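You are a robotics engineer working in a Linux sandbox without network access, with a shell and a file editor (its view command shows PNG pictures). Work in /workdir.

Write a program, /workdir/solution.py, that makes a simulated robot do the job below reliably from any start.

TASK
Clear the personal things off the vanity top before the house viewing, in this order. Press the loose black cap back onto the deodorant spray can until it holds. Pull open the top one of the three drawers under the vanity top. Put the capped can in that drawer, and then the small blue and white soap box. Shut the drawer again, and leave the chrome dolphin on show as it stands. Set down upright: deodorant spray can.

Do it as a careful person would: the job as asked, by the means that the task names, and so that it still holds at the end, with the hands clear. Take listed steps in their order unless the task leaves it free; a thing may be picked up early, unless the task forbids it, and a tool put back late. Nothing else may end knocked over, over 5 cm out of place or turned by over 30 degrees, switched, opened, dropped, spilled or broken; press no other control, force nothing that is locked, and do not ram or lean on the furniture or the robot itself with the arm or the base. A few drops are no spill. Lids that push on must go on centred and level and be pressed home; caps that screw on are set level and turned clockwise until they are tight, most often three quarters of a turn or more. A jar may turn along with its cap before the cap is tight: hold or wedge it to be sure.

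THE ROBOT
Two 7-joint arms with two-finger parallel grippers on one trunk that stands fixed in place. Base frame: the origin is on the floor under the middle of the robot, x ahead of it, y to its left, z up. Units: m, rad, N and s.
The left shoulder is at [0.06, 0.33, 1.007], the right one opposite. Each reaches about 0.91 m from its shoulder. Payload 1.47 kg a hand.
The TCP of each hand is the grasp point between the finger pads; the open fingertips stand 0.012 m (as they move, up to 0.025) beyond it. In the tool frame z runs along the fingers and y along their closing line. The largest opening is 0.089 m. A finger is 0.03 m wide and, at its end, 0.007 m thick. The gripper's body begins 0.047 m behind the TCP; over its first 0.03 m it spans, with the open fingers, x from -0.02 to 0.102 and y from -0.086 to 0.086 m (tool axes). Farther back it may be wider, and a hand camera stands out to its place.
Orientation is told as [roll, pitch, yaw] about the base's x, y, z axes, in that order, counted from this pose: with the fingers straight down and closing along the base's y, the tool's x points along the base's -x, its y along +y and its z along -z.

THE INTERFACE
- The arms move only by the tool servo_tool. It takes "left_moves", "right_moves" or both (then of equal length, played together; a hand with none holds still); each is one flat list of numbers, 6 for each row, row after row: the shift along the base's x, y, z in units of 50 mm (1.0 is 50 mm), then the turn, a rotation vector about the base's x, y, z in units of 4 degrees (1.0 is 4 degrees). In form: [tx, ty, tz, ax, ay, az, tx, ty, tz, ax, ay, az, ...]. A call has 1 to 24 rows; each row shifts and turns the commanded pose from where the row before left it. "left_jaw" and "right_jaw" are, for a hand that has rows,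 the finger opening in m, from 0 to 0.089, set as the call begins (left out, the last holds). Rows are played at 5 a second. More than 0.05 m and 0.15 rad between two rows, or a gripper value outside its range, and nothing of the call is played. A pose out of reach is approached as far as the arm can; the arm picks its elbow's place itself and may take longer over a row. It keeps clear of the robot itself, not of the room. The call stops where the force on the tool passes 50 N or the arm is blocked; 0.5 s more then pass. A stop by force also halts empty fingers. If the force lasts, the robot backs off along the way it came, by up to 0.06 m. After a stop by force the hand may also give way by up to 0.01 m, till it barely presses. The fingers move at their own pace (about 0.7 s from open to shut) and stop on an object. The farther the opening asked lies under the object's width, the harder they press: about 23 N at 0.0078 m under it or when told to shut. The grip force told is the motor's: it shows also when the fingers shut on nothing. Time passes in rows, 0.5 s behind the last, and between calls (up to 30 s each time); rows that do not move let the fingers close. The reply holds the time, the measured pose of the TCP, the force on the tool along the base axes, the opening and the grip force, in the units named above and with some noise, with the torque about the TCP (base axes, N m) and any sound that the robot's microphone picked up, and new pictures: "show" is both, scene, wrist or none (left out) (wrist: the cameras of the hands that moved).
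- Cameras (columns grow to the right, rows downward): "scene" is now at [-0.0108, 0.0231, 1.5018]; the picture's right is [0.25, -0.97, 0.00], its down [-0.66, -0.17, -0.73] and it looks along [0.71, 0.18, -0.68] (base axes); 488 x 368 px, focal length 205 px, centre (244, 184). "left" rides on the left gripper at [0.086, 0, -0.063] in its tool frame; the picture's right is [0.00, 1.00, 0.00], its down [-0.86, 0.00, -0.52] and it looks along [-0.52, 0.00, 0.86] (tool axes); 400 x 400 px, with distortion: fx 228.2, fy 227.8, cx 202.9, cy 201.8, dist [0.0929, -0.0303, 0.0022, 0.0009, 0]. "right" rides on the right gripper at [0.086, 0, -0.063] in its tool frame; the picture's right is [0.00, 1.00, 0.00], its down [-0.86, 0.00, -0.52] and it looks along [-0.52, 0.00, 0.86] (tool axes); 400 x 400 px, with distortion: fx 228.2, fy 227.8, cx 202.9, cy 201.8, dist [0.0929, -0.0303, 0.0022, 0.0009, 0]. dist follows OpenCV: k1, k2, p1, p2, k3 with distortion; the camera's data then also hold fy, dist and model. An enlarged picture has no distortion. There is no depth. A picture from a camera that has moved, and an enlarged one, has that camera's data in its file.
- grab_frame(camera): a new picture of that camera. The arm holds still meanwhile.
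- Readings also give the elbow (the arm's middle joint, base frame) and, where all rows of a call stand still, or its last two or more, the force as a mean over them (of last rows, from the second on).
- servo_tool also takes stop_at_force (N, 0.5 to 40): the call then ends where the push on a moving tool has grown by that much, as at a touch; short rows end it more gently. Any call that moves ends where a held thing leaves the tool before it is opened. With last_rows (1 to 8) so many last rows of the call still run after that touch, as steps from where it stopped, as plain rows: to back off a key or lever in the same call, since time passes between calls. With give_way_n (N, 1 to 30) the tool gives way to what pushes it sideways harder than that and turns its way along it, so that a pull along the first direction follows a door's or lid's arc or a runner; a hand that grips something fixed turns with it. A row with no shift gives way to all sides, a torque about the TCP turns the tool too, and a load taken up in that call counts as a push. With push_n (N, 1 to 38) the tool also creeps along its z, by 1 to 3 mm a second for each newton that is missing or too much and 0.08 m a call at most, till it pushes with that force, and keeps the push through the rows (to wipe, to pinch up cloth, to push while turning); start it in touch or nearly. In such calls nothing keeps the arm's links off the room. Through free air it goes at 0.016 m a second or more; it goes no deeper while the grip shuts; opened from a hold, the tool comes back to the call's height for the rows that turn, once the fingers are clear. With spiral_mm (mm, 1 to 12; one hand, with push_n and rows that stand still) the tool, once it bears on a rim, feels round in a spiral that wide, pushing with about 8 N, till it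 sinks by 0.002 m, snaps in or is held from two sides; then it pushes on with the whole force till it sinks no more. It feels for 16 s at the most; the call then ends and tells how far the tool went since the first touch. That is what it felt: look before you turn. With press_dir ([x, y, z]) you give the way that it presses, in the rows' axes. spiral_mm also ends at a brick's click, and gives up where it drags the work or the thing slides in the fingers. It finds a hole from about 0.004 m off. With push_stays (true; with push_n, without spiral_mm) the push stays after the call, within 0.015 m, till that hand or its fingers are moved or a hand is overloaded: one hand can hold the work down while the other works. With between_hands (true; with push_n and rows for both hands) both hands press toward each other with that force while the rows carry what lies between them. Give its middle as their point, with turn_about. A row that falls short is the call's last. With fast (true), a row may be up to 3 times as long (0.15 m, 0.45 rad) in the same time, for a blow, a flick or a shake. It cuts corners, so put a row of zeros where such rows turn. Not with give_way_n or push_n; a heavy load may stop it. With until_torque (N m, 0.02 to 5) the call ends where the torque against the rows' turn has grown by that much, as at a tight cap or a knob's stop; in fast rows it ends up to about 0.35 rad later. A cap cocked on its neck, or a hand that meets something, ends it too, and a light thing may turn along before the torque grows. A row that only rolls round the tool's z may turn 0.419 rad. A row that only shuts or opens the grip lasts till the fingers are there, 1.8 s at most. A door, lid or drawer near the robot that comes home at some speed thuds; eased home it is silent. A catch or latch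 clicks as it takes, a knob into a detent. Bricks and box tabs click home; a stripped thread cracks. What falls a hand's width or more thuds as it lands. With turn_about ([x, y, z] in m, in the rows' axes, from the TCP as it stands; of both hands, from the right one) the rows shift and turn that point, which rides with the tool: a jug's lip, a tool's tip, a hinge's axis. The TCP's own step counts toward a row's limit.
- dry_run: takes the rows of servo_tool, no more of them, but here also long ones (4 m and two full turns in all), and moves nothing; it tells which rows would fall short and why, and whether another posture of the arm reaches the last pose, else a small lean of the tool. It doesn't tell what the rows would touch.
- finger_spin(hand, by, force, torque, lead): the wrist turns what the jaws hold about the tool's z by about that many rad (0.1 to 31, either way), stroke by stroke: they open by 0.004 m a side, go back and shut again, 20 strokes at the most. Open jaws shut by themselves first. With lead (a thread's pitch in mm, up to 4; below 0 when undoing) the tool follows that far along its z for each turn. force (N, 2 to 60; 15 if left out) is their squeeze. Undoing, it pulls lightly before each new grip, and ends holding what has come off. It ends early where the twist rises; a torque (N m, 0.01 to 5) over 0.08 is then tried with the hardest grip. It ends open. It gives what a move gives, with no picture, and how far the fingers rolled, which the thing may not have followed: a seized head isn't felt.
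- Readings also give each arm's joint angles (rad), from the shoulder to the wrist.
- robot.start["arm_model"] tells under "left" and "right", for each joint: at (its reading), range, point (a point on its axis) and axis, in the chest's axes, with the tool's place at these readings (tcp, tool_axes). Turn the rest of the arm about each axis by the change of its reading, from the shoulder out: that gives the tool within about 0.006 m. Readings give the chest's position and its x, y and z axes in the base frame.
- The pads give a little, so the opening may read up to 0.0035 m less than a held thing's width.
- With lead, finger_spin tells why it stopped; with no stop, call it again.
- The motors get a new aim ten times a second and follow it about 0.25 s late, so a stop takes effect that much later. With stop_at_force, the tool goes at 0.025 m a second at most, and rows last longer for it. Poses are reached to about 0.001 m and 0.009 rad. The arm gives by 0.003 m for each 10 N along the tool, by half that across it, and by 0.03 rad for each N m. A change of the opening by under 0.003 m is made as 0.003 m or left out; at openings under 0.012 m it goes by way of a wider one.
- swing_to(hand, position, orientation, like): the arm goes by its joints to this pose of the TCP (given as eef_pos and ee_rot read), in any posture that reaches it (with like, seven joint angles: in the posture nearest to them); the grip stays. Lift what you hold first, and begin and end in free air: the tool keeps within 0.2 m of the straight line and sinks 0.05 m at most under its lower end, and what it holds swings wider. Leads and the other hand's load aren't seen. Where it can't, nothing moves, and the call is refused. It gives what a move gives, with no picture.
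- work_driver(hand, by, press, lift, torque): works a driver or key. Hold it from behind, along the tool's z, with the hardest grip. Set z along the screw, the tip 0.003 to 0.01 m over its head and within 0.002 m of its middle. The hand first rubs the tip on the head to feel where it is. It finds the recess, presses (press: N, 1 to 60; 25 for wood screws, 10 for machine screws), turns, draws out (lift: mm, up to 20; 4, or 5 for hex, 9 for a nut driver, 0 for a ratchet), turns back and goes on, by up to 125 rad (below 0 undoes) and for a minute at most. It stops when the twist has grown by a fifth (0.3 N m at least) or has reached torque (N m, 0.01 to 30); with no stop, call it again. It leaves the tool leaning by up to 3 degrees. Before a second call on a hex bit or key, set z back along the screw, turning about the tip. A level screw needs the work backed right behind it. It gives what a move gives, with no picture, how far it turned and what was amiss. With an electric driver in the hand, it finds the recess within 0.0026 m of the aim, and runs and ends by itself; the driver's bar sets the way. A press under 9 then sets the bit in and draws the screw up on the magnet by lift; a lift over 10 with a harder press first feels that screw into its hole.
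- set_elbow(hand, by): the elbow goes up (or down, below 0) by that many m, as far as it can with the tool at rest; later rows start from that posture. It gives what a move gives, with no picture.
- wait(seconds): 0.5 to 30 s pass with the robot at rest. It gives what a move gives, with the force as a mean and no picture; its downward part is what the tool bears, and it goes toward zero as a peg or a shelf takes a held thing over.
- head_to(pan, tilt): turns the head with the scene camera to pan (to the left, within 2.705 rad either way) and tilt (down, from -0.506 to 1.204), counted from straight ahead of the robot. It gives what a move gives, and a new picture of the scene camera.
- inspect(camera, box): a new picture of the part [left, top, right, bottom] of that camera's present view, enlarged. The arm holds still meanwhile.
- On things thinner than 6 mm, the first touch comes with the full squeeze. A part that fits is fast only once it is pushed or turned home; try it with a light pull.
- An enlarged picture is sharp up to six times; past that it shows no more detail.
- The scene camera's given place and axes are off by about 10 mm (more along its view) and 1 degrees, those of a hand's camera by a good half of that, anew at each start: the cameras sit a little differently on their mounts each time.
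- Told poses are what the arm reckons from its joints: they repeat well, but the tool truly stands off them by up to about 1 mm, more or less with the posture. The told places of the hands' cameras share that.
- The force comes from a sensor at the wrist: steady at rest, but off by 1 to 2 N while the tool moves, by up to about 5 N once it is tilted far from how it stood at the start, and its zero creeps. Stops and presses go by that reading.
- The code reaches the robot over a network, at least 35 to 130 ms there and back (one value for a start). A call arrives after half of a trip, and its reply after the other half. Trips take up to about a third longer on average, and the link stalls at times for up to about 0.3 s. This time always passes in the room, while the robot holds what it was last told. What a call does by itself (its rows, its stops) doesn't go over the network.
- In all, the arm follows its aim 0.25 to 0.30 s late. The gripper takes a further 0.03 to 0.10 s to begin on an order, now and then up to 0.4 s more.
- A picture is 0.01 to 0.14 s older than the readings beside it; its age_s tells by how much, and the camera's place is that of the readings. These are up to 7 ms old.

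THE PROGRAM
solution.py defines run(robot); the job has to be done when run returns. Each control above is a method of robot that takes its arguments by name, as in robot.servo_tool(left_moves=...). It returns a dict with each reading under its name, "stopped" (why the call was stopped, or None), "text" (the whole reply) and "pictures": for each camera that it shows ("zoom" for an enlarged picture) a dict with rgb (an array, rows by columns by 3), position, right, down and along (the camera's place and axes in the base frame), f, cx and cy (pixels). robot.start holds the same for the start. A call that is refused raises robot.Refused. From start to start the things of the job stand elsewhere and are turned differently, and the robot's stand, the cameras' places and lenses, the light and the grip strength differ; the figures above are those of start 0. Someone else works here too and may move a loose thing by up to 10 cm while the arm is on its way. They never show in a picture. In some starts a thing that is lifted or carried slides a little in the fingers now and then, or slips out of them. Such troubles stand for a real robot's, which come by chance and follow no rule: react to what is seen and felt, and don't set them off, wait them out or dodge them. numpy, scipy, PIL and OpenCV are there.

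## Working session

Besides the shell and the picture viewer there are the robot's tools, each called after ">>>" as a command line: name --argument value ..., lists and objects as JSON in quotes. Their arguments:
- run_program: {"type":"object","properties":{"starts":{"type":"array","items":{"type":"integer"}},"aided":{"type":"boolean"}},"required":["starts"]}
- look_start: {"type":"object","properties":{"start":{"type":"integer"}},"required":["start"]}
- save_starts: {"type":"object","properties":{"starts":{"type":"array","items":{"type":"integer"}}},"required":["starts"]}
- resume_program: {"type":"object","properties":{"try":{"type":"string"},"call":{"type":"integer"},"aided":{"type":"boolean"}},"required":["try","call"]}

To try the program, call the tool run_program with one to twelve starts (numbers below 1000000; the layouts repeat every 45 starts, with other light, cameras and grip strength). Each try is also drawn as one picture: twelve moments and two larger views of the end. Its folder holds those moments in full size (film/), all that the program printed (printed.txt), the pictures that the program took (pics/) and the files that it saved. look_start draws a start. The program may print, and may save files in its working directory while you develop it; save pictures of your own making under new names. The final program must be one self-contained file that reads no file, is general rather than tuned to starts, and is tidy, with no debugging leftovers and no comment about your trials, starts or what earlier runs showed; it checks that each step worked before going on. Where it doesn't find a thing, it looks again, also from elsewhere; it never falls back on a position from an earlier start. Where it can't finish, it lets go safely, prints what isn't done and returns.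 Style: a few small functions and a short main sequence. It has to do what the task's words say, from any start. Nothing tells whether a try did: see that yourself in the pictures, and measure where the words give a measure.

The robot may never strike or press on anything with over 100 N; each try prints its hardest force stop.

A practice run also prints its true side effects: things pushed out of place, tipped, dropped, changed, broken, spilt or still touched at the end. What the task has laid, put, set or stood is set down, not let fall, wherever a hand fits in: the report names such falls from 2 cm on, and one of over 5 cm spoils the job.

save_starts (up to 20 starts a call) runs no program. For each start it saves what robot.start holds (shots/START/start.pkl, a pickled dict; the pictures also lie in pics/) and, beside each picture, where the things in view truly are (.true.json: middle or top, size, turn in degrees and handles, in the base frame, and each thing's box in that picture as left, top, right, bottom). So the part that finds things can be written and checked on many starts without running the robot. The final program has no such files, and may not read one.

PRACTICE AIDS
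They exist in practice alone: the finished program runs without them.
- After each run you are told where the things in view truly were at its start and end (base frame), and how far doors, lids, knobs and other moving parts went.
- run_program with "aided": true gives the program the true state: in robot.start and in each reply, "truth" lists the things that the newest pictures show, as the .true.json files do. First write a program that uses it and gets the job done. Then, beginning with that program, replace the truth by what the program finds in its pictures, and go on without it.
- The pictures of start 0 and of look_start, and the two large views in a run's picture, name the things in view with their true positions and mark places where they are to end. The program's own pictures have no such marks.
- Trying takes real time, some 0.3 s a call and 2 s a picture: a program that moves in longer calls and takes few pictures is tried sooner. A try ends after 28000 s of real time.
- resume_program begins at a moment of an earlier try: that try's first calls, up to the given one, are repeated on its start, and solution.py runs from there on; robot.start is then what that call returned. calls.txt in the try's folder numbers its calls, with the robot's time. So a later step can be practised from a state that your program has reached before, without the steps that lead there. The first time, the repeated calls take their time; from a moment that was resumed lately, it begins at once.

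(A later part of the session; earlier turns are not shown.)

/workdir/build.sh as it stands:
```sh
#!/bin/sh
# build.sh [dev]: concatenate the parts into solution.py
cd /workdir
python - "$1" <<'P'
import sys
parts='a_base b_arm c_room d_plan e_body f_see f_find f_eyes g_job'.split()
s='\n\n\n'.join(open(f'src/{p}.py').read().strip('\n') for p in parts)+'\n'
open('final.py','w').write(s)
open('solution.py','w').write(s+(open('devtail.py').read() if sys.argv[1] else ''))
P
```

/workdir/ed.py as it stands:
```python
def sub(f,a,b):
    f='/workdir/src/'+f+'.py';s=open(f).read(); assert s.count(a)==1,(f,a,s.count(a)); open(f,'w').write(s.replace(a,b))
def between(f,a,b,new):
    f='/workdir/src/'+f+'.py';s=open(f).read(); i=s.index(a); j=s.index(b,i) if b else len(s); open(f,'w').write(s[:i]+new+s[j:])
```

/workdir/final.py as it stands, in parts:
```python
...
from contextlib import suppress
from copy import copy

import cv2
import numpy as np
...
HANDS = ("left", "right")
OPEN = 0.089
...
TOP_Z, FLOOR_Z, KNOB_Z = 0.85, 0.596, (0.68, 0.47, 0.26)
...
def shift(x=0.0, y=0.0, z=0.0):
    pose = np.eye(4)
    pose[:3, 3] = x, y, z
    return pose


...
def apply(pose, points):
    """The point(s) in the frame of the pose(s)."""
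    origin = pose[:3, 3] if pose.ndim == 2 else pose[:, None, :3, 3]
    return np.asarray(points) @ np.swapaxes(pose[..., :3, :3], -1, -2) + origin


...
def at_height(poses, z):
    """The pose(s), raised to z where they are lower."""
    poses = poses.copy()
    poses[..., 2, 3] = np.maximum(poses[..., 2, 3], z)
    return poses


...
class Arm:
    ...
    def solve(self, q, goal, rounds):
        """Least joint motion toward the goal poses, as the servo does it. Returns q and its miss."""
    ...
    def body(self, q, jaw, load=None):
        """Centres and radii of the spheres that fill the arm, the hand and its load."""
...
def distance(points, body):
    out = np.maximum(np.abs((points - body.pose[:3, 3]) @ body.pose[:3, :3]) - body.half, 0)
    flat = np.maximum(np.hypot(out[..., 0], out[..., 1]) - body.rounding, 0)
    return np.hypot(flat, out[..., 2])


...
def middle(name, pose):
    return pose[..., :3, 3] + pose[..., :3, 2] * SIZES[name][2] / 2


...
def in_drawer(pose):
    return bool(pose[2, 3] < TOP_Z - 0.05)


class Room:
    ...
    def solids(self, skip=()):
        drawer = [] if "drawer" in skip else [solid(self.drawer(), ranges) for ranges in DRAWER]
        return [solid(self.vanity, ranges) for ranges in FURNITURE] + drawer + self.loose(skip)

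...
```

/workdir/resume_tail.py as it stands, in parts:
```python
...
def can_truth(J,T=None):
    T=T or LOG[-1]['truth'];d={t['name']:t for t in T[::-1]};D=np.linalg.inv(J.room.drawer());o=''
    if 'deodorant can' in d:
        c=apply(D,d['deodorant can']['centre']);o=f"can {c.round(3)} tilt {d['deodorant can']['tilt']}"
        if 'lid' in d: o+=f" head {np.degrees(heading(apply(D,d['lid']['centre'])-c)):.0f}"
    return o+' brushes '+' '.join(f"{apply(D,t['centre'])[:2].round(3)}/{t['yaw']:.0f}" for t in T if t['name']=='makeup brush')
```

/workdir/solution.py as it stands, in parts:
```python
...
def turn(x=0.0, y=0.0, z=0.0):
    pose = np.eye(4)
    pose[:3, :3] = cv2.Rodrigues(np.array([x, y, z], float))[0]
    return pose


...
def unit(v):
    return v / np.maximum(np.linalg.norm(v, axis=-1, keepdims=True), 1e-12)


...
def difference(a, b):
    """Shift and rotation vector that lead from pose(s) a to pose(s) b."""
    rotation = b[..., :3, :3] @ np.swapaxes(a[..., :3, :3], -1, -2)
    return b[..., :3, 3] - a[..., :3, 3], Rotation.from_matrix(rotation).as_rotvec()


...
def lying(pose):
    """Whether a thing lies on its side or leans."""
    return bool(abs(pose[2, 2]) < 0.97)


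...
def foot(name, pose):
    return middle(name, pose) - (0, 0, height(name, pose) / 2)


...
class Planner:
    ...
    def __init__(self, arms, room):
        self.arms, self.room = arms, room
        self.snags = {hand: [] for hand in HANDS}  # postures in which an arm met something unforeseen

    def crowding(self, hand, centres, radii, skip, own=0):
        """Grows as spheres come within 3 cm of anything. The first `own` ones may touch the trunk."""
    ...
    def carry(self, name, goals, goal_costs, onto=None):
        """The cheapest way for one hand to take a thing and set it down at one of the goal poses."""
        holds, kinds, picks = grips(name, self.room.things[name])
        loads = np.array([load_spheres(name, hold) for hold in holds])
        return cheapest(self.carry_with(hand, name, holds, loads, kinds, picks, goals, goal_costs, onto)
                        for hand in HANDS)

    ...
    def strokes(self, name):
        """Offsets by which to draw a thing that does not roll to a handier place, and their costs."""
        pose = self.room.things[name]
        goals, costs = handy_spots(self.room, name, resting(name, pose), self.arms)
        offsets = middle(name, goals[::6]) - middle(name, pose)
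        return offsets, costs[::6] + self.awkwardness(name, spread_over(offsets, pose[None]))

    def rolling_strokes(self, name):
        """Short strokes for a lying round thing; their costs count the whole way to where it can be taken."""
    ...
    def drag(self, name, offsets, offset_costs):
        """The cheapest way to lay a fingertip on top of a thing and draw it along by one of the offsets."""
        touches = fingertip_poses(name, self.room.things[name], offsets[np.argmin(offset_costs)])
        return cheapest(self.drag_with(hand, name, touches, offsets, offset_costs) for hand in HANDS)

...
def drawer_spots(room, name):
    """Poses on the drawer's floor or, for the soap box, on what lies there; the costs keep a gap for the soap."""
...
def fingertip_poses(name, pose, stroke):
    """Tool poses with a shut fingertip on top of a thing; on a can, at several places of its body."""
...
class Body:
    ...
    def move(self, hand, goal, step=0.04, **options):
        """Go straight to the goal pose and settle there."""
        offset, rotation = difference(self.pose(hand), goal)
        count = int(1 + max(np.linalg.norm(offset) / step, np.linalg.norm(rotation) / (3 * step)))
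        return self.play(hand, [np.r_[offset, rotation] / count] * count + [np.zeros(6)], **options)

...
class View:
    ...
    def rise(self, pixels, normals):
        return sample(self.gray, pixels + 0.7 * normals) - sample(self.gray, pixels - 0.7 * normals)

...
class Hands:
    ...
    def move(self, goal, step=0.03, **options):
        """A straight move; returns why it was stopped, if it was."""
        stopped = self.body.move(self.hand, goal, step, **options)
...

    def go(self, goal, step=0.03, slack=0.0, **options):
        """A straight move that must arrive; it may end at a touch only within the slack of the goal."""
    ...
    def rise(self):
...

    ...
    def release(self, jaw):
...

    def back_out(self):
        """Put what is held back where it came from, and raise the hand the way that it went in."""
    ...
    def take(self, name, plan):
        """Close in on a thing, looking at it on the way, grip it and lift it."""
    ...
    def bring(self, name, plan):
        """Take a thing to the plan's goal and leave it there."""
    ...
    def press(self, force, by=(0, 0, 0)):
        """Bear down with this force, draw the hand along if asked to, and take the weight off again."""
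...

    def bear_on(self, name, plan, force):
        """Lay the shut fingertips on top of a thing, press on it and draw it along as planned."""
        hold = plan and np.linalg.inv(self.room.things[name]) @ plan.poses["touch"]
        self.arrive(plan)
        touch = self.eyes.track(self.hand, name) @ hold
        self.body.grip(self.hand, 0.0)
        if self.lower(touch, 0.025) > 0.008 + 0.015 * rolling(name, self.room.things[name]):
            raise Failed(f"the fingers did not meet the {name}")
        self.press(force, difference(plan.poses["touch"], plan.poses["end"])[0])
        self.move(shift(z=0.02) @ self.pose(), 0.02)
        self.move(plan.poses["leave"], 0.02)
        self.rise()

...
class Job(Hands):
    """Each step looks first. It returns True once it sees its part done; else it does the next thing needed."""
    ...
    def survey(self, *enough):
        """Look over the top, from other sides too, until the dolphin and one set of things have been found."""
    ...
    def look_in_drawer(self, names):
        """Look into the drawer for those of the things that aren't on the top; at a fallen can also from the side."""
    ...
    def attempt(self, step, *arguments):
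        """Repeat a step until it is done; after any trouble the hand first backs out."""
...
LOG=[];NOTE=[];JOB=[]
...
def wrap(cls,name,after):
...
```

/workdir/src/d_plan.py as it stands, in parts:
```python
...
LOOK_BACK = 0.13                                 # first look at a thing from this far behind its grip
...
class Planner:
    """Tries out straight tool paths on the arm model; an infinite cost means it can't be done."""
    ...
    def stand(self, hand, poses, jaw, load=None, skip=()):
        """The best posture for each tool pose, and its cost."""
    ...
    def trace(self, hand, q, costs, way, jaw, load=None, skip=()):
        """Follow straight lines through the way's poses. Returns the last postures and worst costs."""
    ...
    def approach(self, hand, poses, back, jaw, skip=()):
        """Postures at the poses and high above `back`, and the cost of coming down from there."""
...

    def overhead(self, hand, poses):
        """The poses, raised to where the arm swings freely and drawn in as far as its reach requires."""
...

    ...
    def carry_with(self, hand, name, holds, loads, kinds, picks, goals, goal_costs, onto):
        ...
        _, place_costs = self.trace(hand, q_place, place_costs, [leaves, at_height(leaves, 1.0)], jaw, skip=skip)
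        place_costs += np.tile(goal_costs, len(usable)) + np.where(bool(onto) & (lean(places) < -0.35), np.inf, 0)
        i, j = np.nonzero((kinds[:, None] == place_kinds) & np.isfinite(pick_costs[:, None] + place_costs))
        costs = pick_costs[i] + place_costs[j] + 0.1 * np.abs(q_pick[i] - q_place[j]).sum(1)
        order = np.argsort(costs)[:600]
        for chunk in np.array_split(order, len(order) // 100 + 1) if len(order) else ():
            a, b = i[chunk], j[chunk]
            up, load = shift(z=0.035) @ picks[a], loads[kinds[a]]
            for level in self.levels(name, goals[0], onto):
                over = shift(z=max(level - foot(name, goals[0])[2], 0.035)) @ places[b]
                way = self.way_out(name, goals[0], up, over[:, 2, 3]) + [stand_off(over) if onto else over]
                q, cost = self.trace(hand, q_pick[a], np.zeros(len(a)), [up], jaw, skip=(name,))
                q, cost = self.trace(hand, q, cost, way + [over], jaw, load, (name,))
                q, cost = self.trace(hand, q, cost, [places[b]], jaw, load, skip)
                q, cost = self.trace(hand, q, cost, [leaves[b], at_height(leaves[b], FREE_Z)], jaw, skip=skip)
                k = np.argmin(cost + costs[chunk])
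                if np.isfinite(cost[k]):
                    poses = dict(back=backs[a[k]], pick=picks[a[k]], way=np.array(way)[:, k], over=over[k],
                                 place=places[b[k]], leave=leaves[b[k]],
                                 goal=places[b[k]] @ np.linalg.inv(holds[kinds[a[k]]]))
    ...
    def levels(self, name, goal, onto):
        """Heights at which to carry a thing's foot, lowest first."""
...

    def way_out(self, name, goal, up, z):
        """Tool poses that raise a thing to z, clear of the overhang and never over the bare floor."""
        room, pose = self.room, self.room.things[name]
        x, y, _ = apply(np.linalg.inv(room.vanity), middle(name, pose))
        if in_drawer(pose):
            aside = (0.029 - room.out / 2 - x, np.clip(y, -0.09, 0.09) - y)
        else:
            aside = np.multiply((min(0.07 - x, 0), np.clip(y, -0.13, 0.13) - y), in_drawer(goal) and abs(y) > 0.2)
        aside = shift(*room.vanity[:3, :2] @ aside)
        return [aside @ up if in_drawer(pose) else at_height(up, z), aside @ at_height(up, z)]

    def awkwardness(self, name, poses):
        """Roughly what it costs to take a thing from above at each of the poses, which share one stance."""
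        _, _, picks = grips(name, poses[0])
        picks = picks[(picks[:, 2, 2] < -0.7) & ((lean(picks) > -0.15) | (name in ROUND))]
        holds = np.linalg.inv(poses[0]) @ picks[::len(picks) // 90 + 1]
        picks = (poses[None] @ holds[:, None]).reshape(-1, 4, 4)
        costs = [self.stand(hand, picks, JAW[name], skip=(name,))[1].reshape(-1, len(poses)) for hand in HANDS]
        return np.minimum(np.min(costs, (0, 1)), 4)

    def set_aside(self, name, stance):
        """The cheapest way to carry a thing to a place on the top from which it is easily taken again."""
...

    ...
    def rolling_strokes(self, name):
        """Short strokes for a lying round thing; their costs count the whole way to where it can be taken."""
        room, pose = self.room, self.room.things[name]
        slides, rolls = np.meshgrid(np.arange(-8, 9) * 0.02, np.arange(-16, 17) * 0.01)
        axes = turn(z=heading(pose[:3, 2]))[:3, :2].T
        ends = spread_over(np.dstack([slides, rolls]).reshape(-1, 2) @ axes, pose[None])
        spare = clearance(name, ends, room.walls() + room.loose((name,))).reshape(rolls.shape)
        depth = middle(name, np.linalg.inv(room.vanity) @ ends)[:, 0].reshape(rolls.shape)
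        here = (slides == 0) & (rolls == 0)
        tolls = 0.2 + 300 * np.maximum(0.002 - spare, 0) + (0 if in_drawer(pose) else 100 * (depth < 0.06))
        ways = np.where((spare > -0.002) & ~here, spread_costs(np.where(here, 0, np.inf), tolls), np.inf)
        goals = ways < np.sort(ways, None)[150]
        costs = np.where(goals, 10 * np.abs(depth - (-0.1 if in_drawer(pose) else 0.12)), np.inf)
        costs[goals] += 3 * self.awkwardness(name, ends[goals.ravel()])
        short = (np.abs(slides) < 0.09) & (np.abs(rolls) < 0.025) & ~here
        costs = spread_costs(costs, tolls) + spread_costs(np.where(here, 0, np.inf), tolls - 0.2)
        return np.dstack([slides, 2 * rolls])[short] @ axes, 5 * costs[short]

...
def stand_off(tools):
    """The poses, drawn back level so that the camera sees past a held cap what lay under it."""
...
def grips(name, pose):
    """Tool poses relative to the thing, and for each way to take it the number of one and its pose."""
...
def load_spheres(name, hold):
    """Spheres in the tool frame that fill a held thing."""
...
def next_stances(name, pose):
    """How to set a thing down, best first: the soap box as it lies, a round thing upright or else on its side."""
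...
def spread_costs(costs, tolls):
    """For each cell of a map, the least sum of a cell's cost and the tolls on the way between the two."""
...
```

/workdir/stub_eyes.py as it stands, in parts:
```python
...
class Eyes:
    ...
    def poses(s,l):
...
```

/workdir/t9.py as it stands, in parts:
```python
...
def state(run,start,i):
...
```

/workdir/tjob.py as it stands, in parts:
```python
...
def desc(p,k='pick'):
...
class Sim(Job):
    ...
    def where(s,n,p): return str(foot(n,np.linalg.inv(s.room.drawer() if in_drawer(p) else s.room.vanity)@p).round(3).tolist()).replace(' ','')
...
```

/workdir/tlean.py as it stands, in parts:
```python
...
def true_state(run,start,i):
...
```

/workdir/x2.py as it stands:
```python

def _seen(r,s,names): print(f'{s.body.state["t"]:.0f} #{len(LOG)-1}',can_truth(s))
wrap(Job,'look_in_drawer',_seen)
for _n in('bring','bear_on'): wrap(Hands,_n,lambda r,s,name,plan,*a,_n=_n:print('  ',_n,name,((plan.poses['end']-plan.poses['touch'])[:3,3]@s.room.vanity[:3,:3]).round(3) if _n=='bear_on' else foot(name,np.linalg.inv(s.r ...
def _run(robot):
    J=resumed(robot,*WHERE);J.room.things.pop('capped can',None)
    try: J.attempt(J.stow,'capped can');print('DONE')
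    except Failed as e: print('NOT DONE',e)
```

>>> resume_program --try "025_start50" --call 127 --aided true

```text
start 50: the program ran to its end; ended at 2657 s after 798 calls; force stops 0; side effects: deodorant tipped; picture: runs/029_start50/film.png
truly, at the start (base frame, m): deodorant can middle [0.631, -0.075, 0.927], turned -88.0 degrees; vanity top drawer middle [0.693, 0.01, 0.638], slid to 0.0 (shut 0.0, open 0.293); soap box middle [0.644, 0.142, 0.867], turned 110.0 degrees
truly, at the end (base frame, m): deodorant can middle [0.339, -0.111, 0.669], turned -162.0 degrees; vanity top drawer middle [0.415, 0.01, 0.638], slid to 0.2776 (shut 0.0, open 0.293); vanity top drawer top [0.476, 0.01, 0.596], turned -90.0 degrees; soap box middle [0.644, 0.142, 0.867], turned 110.0 degrees
truly, parts that move: vanity top drawer slides from 0 (shut) to 293 (open) mm: 0 at the start, 0 to 277.6 on the way, 277.6 at the end; window basin cold tap turns from 0 (shut) to 90 (open) degrees: 0 at the start, 0 to 0 on the way, 0 at the end; vanity middle drawer slides from 0 (shut) to 293 (open) mm: 0 at the start, 0 to 0 on the way, 0 at the end
an [ 0.085 -0.116  0.668] tilt 43 head -106 brushes 
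   bear_on capped can [0.003 0.082 0.   ]
1470 #59 can [ 0.085 -0.117  0.668] tilt 43 head -106 brushes 
   bear_on capped can [0.003 0.082 0.   ]
1526 #62 can [ 0.085 -0.117  0.668] tilt 43 head -106 brushes 
   bear_on capped can [0.003 0.082 0.   ]
1602 #66 can [ 0.085 -0.117  0.668] tilt 43 head -106 brushes [ 0.203 -0.039]/-2 [ 0.292 -0.122]/-6
 trouble 1637.8 #67 the capped can is no longer where it was
1676 #70 can [ 0.085 -0.117  0.668] tilt 43 head -106 brushes [ 0.203 -0.039]/-2 [ 0.292 -0.122]/-6
   bear_on capped can [0.022 0.077 0.   ]
1731 #73 can [ 0.085 -0.117  0.669] tilt 43 head -106 brushes 
   bear_on capped can [0.003 0.082 0.   ]
1785 #76 can [ 0.085 -0.117  0.669] tilt 43 head -106 brushes 
   bear_on capped can [0.004 0.082 0.   ]
1842 #79 can [ 0.085 -0.117  0.669] tilt 43 head -106 brushes 
   bear_on capped can [0.003 0.082 0.   ]
1898 #82 can [ 0.085 -0.117  0.669] tilt 43 head -106 brushes 
   bear_on capped can [0.003 0.082 0.   ]
1952 #85 can [ 0.084 -0.117  0.669] tilt 43 head -105 brushes 
   bear_on capped can [0.003 0.082 0.   ]
2006 #88 can [ 0.084 -0.118  0.669] tilt 43 head -105 brushes 
   bear_on capped can [0.003 0.082 0.   ]
2058 #91 can [ 0.084 -0.118  0.669] tilt 43 head -105 brushes 
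   bear_on capped can [0.003 0.082 0.   ]
2113 #94 can [ 0.084 -0.118  0.669] tilt 43 head -105 brushes 
   bear_on capped can [0.003 0.082 0.   ]
2164 #97 can [ 0.084 -0.118  0.669] tilt 43 head -105 brushes 
   bear_on capped can [0.003 0.082 0.   ]
2216 #100 can [ 0.084 -0.118  0.669] tilt 43 head -105 brushes 
   bear_on capped can [0.003 0.082 0.   ]
2269 #103 can [ 0.084 -0.118  0.669] tilt 42 head -106 brushes 
   bear_on capped can [0.002 0.082 0.   ]
2324 #106 can [ 0.083 -0.118  0.669] tilt 42 head -105 brushes 
   bear_on capped can [0.002 0.082 0.   ]
2378 #109 can [ 0.083 -0.118  0.669] tilt 42 head -105 brushes 
   bear_on capped can [0.002 0.082 0.   ]
2432 #112 can [ 0.083 -0.118  0.669] tilt 42 head -105 brushes 
   bear_on capped can [0.021 0.077 0.   ]
2504 #115 can [ 0.083 -0.118  0.669] tilt 42 head -105 brushes 
   bear_on capped can [0.002 0.082 0.   ]
2556 #118 can [ 0.083 -0.118  0.669] tilt 42 head -105 brushes 
   bear_on capped can [0.002 0.082 0.   ]
2610 #121 can [ 0.083 -0.119  0.669] tilt 42 head -105 brushes 
   bear_on capped can [0.001 0.082 0.   ]
 trouble 2656.5 #122 no headway was made
NOT DONE no headway was made
 t 2656.5 pics 123 real 2188
```

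```bash
cd /workdir && cat > t15.py <<'E'
from tlean import *
s=true_state(25,50,30);room=s.room;pose=room.things[n];P=s.plan;jaw=.062
holds,kinds,picks=grips(n,pose);backs=picks@shift(z=-LOOK_BACK)
for h in HANDS:
    q,c=P.stand(h,picks,jaw,skip=(n,));ok=np.isfinite(c);print(h,ok.sum(),c[ok].round(1),picks[ok][:,:3,2].round(2).tolist())
    for b in(.05,.08,.13):
        hi,c2=P.trace(h,q,c,[picks@shift(z=-b)],jaw,skip=(n,));print(b,np.isfinite(c2).sum())
        hi,c3=P.trace(h,hi,c2,[P.overhead(h,picks@shift(z=-b))],OPEN);print(' up',np.isfinite(c3).sum())
E
export OMP_NUM_THREADS=1 OPENBLAS_NUM_THREADS=1; python t15.py
```

```text
left 5 [1.2 1.1 1.3 1.6 1.6] [[-0.46, 0.12, -0.88], [-0.39, 0.06, -0.92], [-0.47, -0.07, -0.88], [-0.48, -0.38, -0.79], [-0.48, -0.38, -0.79]]
0.05 3
 up 3
0.08 3
 up 3
0.13 3
 up 3
right 5 [1.2 1.1 1.3 1.6 1.6] [[-0.46, 0.12, -0.88], [-0.39, 0.06, -0.92], [-0.47, -0.07, -0.88], [-0.48, -0.38, -0.79], [-0.48, -0.38, -0.79]]
0.05 3
 up 3
0.08 3
 up 3
0.13 3
 up 3
```

```bash
cd /workdir && cat > t15.py <<'E'
from tlean import *
s=true_state(25,50,30);room=s.room;pose=room.things[n];P=s.plan;jaw=.062
tr=Planner.trace
def trace(self,hand,q,costs,way,jaw,load=None,skip=()):
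    r=tr(self,hand,q,costs,way,jaw,load,skip);print('   trace',hand,sys._getframe(1).f_lineno,len(way),load is not None,np.isfinite(costs).sum(),'->',np.isfinite(r[1]).sum());return r
Planner.trace=trace
for st in next_stances(n,pose): print('stance',st[2,2].round(1));print(desc(P.set_aside(n,st)))
E
export OMP_NUM_THREADS=1 OPENBLAS_NUM_THREADS=1; python t15.py | head -60
```

```text
stance 1.0
   trace left 434 1 False 5 -> 3
   trace left 435 1 False 3 -> 3
   trace left 489 2 False 91 -> 85
   trace left 500 1 False 64 -> 64
   trace left 501 4 True 64 -> 0
   trace left 502 1 True 0 -> 0
   trace left 503 2 False 0 -> 0
   trace left 500 1 False 64 -> 64
   trace left 501 4 True 64 -> 0
   trace left 502 1 True 0 -> 0
   trace left 503 2 False 0 -> 0
   trace left 500 1 False 64 -> 64
   trace left 501 4 True 64 -> 0
   trace left 502 1 True 0 -> 0
   trace left 503 2 False 0 -> 0
   trace left 500 1 False 63 -> 63
   trace left 501 4 True 63 -> 0
   trace left 502 1 True 0 -> 0
   trace left 503 2 False 0 -> 0
   trace left 500 1 False 63 -> 63
   trace left 501 4 True 63 -> 0
   trace left 502 1 True 0 -> 0
   trace left 503 2 False 0 -> 0
   trace left 500 1 False 63 -> 63
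   trace left 501 4 True 63 -> 0
   trace left 502 1 True 0 -> 0
   trace left 503 2 False 0 -> 0
   trace right 434 1 False 5 -> 3
   trace right 435 1 False 3 -> 3
   trace right 489 2 False 112 -> 98
   trace right 500 1 False 74 -> 74
   trace right 501 4 True 74 -> 0
   trace right 502 1 True 0 -> 0
   trace right 503 2 False 0 -> 0
   trace right 500 1 False 74 -> 74
   trace right 501 4 True 74 -> 0
   trace right 502 1 True 0 -> 0
   trace right 503 2 False 0 -> 0
   trace right 500 1 False 74 -> 74
   trace right 501 4 True 74 -> 0
   trace right 502 1 True 0 -> 0
   trace right 503 2 False 0 -> 0
   trace right 500 1 False 74 -> 74
   trace right 501 4 True 74 -> 0
   trace right 502 1 True 0 -> 0
   trace right 503 2 False 0 -> 0
   trace right 500 1 False 74 -> 74
   trace right 501 4 True 74 -> 0
   trace right 502 1 True 0 -> 0
   trace right 503 2 False 0 -> 0
   trace right 500 1 False 74 -> 74
   trace right 501 4 True 74 -> 0
   trace right 502 1 True 0 -> 0
   trace right 503 2 False 0 -> 0
NONE
stance 0.0
   trace left 434 1 False 5 -> 3
   trace left 435 1 False 3 -> 3
   trace left 489 2 False 144 -> 129
```

```bash
cd /workdir && cat > t15.py <<'E'
from tlean import *
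s=true_state(25,50,30);room=s.room;pose=room.things[n];P=s.plan;jaw=.062
holds,kinds,picks=grips(n,pose)
h='right';q,hi,c=P.approach(h,picks,picks@shift(z=-.13),jaw,(n,));S=room.solids((n,))
for k in np.flatnonzero(np.isfinite(c)):
  load=load_spheres(n,holds[kinds[k]])[None]
  for share in(1,.5,.25,0):
    up=shift(z=.035)@picks[k,None];w=P.way_out(n,room.vanity@shift(z=TOP_Z),up,np.array([.95]));off=(w[0]-up)[0,:3,3]*share;o='';qq=q[k,None]
    for dz in(0,.05,.1,.15,.2,.25):
        qq,m=P.arms[h].solve(qq,shift(*off+(0,0,dz))@up,8);ce,r=P.arms[h].body(qq,jaw,load);d=np.array([(distance(ce,b)-r)[0] for b in S]);o+=f' {d.min()*1e3:.0f}@{np.unravel_index(d.argmin(),d.shape)[0]},{np.unravel_index(d.argmin(),d.shape)[1]}'
    print(k,share,off.round(2),o)
E
export OMP_NUM_THREADS=1 OPENBLAS_NUM_THREADS=1; python t15.py | head -60
```

```text
43 1 [0.08 0.03 0.  ]  -34@0,32 -15@0,34 -15@0,34 8@0,34 42@0,16 83@0,11
43 0.5 [0.04 0.01 0.  ]  -4@0,32 22@0,31 25@0,34 33@0,34 70@0,34 106@0,16
43 0.25 [0.02 0.01 0.  ]  12@0,33 35@17,40 41@17,21 51@0,34 82@0,34 119@0,16
43 0 [0. 0. 0.]  6@16,21 15@17,40 22@17,21 44@17,37 82@17,37 127@17,37
44 1 [0.08 0.03 0.  ]  -20@0,32 -4@0,34 -4@0,34 18@0,34 46@0,16 83@0,11
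44 0.5 [0.04 0.01 0.  ]  13@0,32 36@0,34 36@0,34 46@0,34 75@0,16 110@0,16
44 0.25 [0.02 0.01 0.  ]  23@16,21 35@17,40 38@17,21 61@17,37 92@0,16 123@0,16
44 0 [0. 0. 0.]  3@16,21 15@17,40 18@17,21 44@17,37 82@17,37 127@17,37
92 1 [0.08 0.03 0.  ]  -32@0,32 -9@0,31 -5@0,34 6@0,34 43@0,16 83@0,11
92 0.5 [0.04 0.01 0.  ]  -5@0,32 22@0,31 35@0,34 39@0,34 70@0,34 107@0,16
92 0.25 [0.02 0.01 0.  ]  12@0,33 35@17,40 40@17,21 58@0,34 83@0,34 119@0,16
92 0 [0. 0. 0.]  5@16,21 15@17,40 20@17,21 44@17,37 82@17,37 127@17,37
```

```bash
cd /workdir && python - <<'E'
from ed import *
sub('a_base','from copy import copy\n','from copy import copy\nfrom itertools import product\n')
sub('d_plan','''            for level in self.levels(name, goals[0], onto):
''','''            for level, aside in product(self.levels(name, goals[0], onto), self.sidesteps(name, goals[0])):
''')
sub('d_plan','''                way = self.way_out(name, goals[0], up, over[:, 2, 3]) + [stand_off(over) if onto else over]
''','''                high = at_height(up, over[:, 2, 3])
                way = [aside @ up if in_drawer(self.room.things[name]) else high, aside @ high,
                       stand_off(over) if onto else over]
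''')
between('d_plan','    def way_out(','    def awkwardness','''    def sidesteps(self, name, goal):
        """Shifts that keep a lifted thing clear of the overhang, and from passing over the bare floor."""
        room, pose = self.room, self.room.things[name]
        x, y, _ = apply(np.linalg.inv(room.vanity), middle(name, pose))
        if in_drawer(pose):
            steps = np.outer((1, 0.3), (0.029 - room.out / 2 - x, np.clip(y, -0.09, 0.09) - y))
        else:
            steps = np.outer(in_drawer(goal) and abs(y) > 0.2, (min(0.07 - x, 0), np.clip(y, -0.13, 0.13) - y))
        return [shift(*room.vanity[:3, :2] @ step) for step in steps]

''')
sub('d_plan','''        slides, rolls = np.meshgrid(np.arange(-8, 9) * 0.02, np.arange(-16, 17) * 0.01)
''','''        leans = abs(pose[2, 2]) > 0.25
        slides, rolls = np.meshgrid([0.0] if leans else np.arange(-8, 9) * 0.02, np.arange(-16, 17) * 0.01)
''')
sub('d_plan','''        ways = np.where((spare > -0.002) & ~here, spread_costs(np.where(here, 0, np.inf), tolls), np.inf)
        goals = ways < np.sort(ways, None)[150]
''','''        ways = spread_costs(np.where(here, 0, np.inf), tolls)
        goals = (ways <= np.percentile(ways, 35)) & ~here
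''')
sub('d_plan','costs[goals] += 3 * self.awkwardness(name, ends[goals.ravel()])','costs[goals] += 3 * self.awkwardness(name, ends[goals.ravel()]) + tolls[goals]')
E
export OMP_NUM_THREADS=1 OPENBLAS_NUM_THREADS=1; python tlean.py -1 > /tmp/a.txt 2>&1 &  python tly.py 5 > /tmp/b.txt 2>&1; wait; cat /tmp/a.txt /tmp/b.txt
```

```text
(25, 50, 30) [ 0.086 -0.117] -104 tilt 45  | capped can r c3.4 t-0.2-0.9 top[0.06,-0.18,0.85] | capped can l c2.0 t+0.5+0.5 IN[0.12,-0.105,0.596] 16s
(25, 87, 30) [0.106 0.029] 89 tilt 90  | capped can r c4.2 t+0.1-1.5 IN[0.16,-0.135,0.596] 8s
(27, 48, 2) [0.077 0.024] 90 tilt 90  | drag r c9.4 t-0.0[0.077,0.024,0.596]>[0.097,0.084,0.596] | drag l c7.0 t-0.0[0.097,0.084,0.596]>[0.117,0.084,0.596] | capped can l c3.6 t+0.1+1.6 top[0.06,-0.24,0.85] | capped can r c2.0 t+0.5+0.5 IN[0.12,-0.105,0.596] 38s
(22, 48, 30) [0.114 0.004] 95 tilt 90  | capped can r c3.7 t+0.2-1.4 IN[0.12,-0.135,0.596] 8s
0 [0.299 0.024] 18  5 | drag r c6.3 t+0.0[0.299,0.024,0.596]>[0.255,0.031,0.596] | drag r c4.3 t-0.0[0.255,0.031,0.596]>[0.21,0.038,0.596] | capped can l c2.9 t+0.1+1.6 top[0.06,-0.24,0.85] | capped can r c2.0 t+0.5+0.5 IN[0.12,-0.105,0.596] 45s
1 [0.128 0.016] -131  5 | capped can l c4.8 t+0.5-1.1 IN[0.14,-0.105,0.596] 6s
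2 [0.242 0.126] 26  5 | drag r c2.8 t+0.3[0.242,0.126,0.596]>[0.179,0.072,0.596] | capped can l c2.4 t+0.2+1.8 top[0.06,-0.24,0.85] | capped can r c2.0 t+0.5+0.5 IN[0.12,-0.105,0.596] 34s
3 [0.14  0.056] -169  5 | capped can l c2.5 t+0.1-1.5 top[0.06,-0.18,0.85] | capped can l c2.0 t+0.5+0.5 IN[0.12,-0.105,0.596] 17s
4 [0.208 0.016] 24  5 | capped can r c2.9 t+0.1+1.6 top[0.06,-0.24,0.85] | capped can r c2.0 t+0.5+0.5 IN[0.12,-0.105,0.596] 17s
5 [ 0.172 -0.094] 0  5 | capped can l c3.3 t-0.1+1.5 top[0.06,-0.24,0.85] | capped can r c2.0 t+0.5+0.5 IN[0.12,-0.105,0.596] 14s
6 [0.17  0.036] -28  5 | capped can r c4.0 t+0.4-1.2 IN[0.16,-0.105,0.596] 8s
7 [0.207 0.024] -19  5 | capped can l c2.5 t+0.1+1.6 top[0.06,-0.24,0.85] | capped can r c2.0 t+0.5+0.5 IN[0.12,-0.105,0.596] 15s
8 [0.218 0.035] 41  5 | capped can r c2.7 t+0.1+1.6 top[0.06,-0.24,0.85] | capped can r c2.0 t+0.5+0.5 IN[0.12,-0.105,0.596] 23s
9 [0.182 0.112] 139  5 | capped can l c2.7 t+0.2-1.4 top[0.06,-0.24,0.85] | capped can r c2.0 t+0.5+0.5 IN[0.12,-0.105,0.596] 19s
```

```bash
cd /workdir && python - <<'E'
from ed import *
sub('d_plan','''postures in which an arm met something unforeseen
''','''postures in which an arm met something unforeseen
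        self.drags = []                            # from where things have been drawn, and which way
''')
sub('d_plan','''        touches = fingertip_poses(name, self.room.things[name], offsets[np.argmin(offset_costs)])
''','''        pose = self.room.things[name]
        for place, way in self.drags:
            if np.linalg.norm(place - middle(name, pose)) < 0.008:
                offset_costs = offset_costs + 100 * np.maximum(unit(offsets) @ way, 0) ** 4
        touches = fingertip_poses(name, pose, offsets[np.argmin(offset_costs)])
''')
sub('g_job','''        self.press(force, difference(plan.poses["touch"], plan.poses["end"])[0])
''','''        stroke = difference(plan.poses["touch"], plan.poses["end"])[0]
        self.plan.drags.append((middle(name, self.room.things[name]), unit(stroke)))
        self.press(force, stroke)
''')
E
cat > x3.py <<'E'

def _seen(r,s,names):
    if SHOW: print(f' {s.body.state["t"]:.0f} #{len(LOG)-1}',can_truth(s).replace(' brushes ',' ')[:90]);SHOW.clear()
SHOW=[];wrap(Job,'look_in_drawer',_seen)
for _n in('bring','bear_on'): wrap(Hands,_n,lambda r,s,name,plan,*a,_n=_n:(print('  ',_n,((plan.poses['end']-plan.poses['touch'])[:3,3]@s.room.vanity[:3,:3]).round(2)[:2] if _n=='bear_on' else ('in' if in_drawer(plan.poses['goal']) else 'top')+' lying'*lying(plan.poses['goal']),end=''),_n=='bear_on' and SHOW.append(1)))
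def _run(robot):
    J=Job(robot);n='capped can';room=J.room;rng=np.random.default_rng(int(abs(robot.start['left_eef_pos'][0])*1e4)+SEED)
    for st in(J.find_drawers,J.cap_can,J.open_drawer): J.attempt(st)
    J.look_in_drawer([n])
    for trial in range(COUNT):
        try:
            J.survey((n,));plan=J.plan.carry(n,*drawer_spots(room,n));J.take(n,plan);J.go(plan.poses['way'][-1],.025)
            h=rng.uniform(.08,.28);P=shift(z=h)@plan.poses['place'];J.go(P);f=foot(n,plan.poses['goal'])+(0,0,h)
            J.move(shift(*f)@turn(*rng.normal(0,.09,2))@shift(*-f)@P);J.release(.075);J.rise();print(f'\ndrop {trial} h {h:.2f}',end='')
        except Failed as e: J.back_out();print('\nreal trouble',end='')
        SHOW.append(1)
        try: J.attempt(J.stow,n);print(' DONE',can_truth(J).replace(' brushes ',' '),end='')
        except Failed as e: print('NOT DONE',e);break
        try: J.bring(n,J.plan.set_aside(n,np.eye(4)))
        except Failed as e: J.back_out();J.attempt(J.stow,n);J.bring(n,J.plan.set_aside(n,np.eye(4)))
E
./build.sh dev; cat resume_tail.py >> solution.py; sed 's/SEED/1/; s/COUNT/8/' x3.py >> solution.py
```

```text
(no output)
```

>>> run_program --starts '[0,13]' --aided true

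```text
start 0: the program ran to its end; ended at 981 s after 397 calls; force stops 0; side effects: deodorant tipped; deodorant was dropped, not set down; deodorant/cap was dropped, not set down; picture: runs/030_start0/film.png
truly, at the start (base frame, m): deodorant can middle [0.84, -0.035, 0.927], turned 92.0 degrees; vanity top drawer middle [0.793, 0.06, 0.638], slid to 0.0 (shut 0.0, open 0.293); soap box middle [0.851, 0.136, 0.867], turned 96.0 degrees
truly, at the end (base frame, m): deodorant can middle [0.487, 0.125, 0.62], turned 179.0 degrees; vanity top drawer middle [0.522, 0.06, 0.638], slid to 0.2712 (shut 0.0, open 0.293); vanity top drawer top [0.582, 0.06, 0.596], turned -90.0 degrees; soap box middle [0.851, 0.136, 0.867], turned 96.0 degrees
truly, parts that move: vanity top drawer slides from 0 (shut) to 293 (open) mm: 0 at the start, 0 to 272.4 on the way, 271.2 at the end; vanity middle drawer slides from 0 (shut) to 293 (open) mm: 0 at the start, 0 to 0 on the way, 0 at the end; side basin cold tap turns from 0 (shut) to 90 (open) degrees: 0 at the start, 0 to 0 on the way, 0 at the end; side basin right door turns from 0 (shut) to 100 (open) degrees: 0 at the start, 0 to 0 on the way, 0 at the end

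drop 0 h 0.12 283 #30 can [ 0.116 -0.099  0.673] tilt 0 head 0 [ 0.205 -0.043]/-2 [ 0.293 -0.127]/-6
 DONE can [ 0.116 -0.099  0.673] tilt 0 head 0 [ 0.205 -0.043]/-2 [ 0.293 -0.127]/-6   bring top
drop 1 h 0.22 439 #44 can [0.102 0.002 0.62 ] tilt 90 head 90 [ 0.217 -0.041]/-6 [ 0.293 -0.127]/-6
   bear_on [0.04 0.08] 522 #48 can [0.143 0.078 0.62 ] tilt 90 head 89 [ 0.24 -0.03]/-22
 trouble 556.9 #51 the capped can is no longer where it was
   bear_on [-0.02 -0.02] 683 #57 can [0.129 0.064 0.62 ] tilt 90 head 89 [ 0.24 -0.03]/-22
 trouble 717.0 #59 stopped in row 8 (left hand): the force on the tool changed by as much as was asked; the commanded p
 trouble 759.0 #63 stopped in row 8 (left hand): the force on the tool changed by as much as was asked; the commanded p
 trouble 806.1 #68 the capped can is no longer where it was
 trouble 848.4 #73 the capped can is no longer where it was
 trouble 889.7 #78 the capped can is no longer where it was
 trouble 931.6 #83 the capped can is no longer where it was
 trouble 972.8 #88 the capped can is no longer where it was
 trouble 981.0 #88 the capped can is no longer where it was
NOT DONE the capped can is no longer where it was
 t 981.0 pics 89 real 814

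start 13: the program ran to its end; ended at 1134 s after 456 calls; force stops 0; side effects: deodorant tipped; makeup brush was pushed out of place; deodorant was dropped, not set down; picture: runs/030_start13/film.png
truly, at the start (base frame, m): deodorant can middle [0.696, 0.092, 0.927], turned -22.0 degrees; vanity top drawer middle [0.695, 0.214, 0.638], slid to 0.0 (shut 0.0, open 0.293); soap box middle [0.621, 0.325, 0.867], turned 45.0 degrees
truly, at the end (base frame, m): deodorant can middle [0.422, 0.047, 0.62], turned -137.0 degrees; vanity top drawer middle [0.505, 0.024, 0.638], slid to 0.2696 (shut 0.0, open 0.293); vanity top drawer top [0.547, 0.067, 0.596], turned -45.0 degrees; soap box middle [0.621, 0.325, 0.867], turned 45.0 degrees
truly, parts that move: vanity top drawer slides from 0 (shut) to 293 (open) mm: 0 at the start, 0 to 269.6 on the way, 269.6 at the end; side basin cold tap turns from 0 (shut) to 90 (open) degrees: 0 at the start, 0 to 0 on the way, 0 at the end; vanity middle drawer slides from 0 (shut) to 293 (open) mm: 0 at the start, 0 to 0 on the way, 0 at the end; side basin right door turns from 0 (shut) to 100 (open) degrees: 0 at the start, 0 to 0 on the way, 0 at the end

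drop 0 h 0.16 311 #30 can [ 0.247 -0.138  0.62 ] tilt 90 head -12 [ 0.202 -0.044]/43 [ 0.306 -0.078]/30
   bear_on [-0.02 -0.02] 373 #34 can [ 0.228 -0.145  0.62 ] tilt 90 head -10 [ 0.202 -0.044]/43 [ 0.306 -0.078]/30
   bear_on [-0.08 -0.01] 432 #38 can [ 0.149 -0.151  0.62 ] tilt 90 head -7 [ 0.202 -0.044]/43 [ 0.306 -0.078]/30
   bear_on [0.01 0.04] 508 #42 can [ 0.15  -0.141  0.62 ] tilt 90 head -7 [ 0.202 -0.044]/43 [ 0.306 -0.078]/30
   bring top   bring in DONE can [ 0.119 -0.103  0.673] tilt 0 head 0    bring top
drop 1 h 0.13 851 #70 can [0.086 0.001 0.62 ] tilt 90 head 91 [ 0.202 -0.044]/43 [ 0.306 -0.078]/30
   bear_on [0.04 0.08] 929 #74 can [0.118 0.073 0.62 ] tilt 90 head 87 [ 0.21  -0.042]/40 [ 0.306 -0.078]/30
 trouble 945.8 #75 the capped can is no longer where it was
 trouble 971.7 #78 the capped can is no longer where it was
 trouble 997.5 #81 the capped can is no longer where it was
 trouble 1023.8 #84 the capped can is no longer where it was
 trouble 1050.1 #87 the capped can is no longer where it was
 trouble 1076.6 #90 the capped can is no longer where it was
 trouble 1103.1 #93 the capped can is no longer where it was
 trouble 1129.2 #96 the capped can is no longer where it was
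 trouble 1134.3 #96 the capped can is no longer where it was
NOT DONE the capped can is no longer where it was
 t 1134.3 pics 97 real 970
```

```bash
cd /workdir && ls && wc -l src/*.py && ls runs | tail -8
```

```text
__pycache__
aided_main.py
build.sh
cal0.py
cal1.py
dev.py
devtail.py
dol.npy
dolcan.json
dolphins.json
dolposes.pkl
drop_tail.py
e1.py
e2.py
e3.py
ed.py
ev1.py
ev2.py
ev3.py
ev4.py
ev5.py
ev6.py
ev7.py
ev8.py
exp_tail.py
final.py
fing.py
geo.py
lib0.py
ml.py
mm.py
mont.py
p0.txt
p1.txt
pics
resume_tail.py
runs
shots
solution.py
src
src_old1
src_old2
src_old3
src_old4
start0
stub_eyes.py
summ.py
t1.py
t10.py
t11.py
t12.py
t13.py
t14.py
t15.py
t2.py
t3.py
t4.py
t5.py
t6.py
t7.py
t8.py
t9.py
tjob.py
tlean.py
tly.py
tplan.py
truthroom.py
tsoap.py
v
van.pkl
x1.py
x2.py
x3.py
  120 src/a_base.py
   88 src/b_arm.py
  143 src/c_room.py
  393 src/d_plan.py
   55 src/e_body.py
  131 src/f_eyes.py
  231 src/f_find.py
  159 src/f_see.py
  337 src/g_job.py
 1657 total
025_start58
025_start67
025_start87
027_start48
028_start50
029_start50
030_start0
030_start13
```

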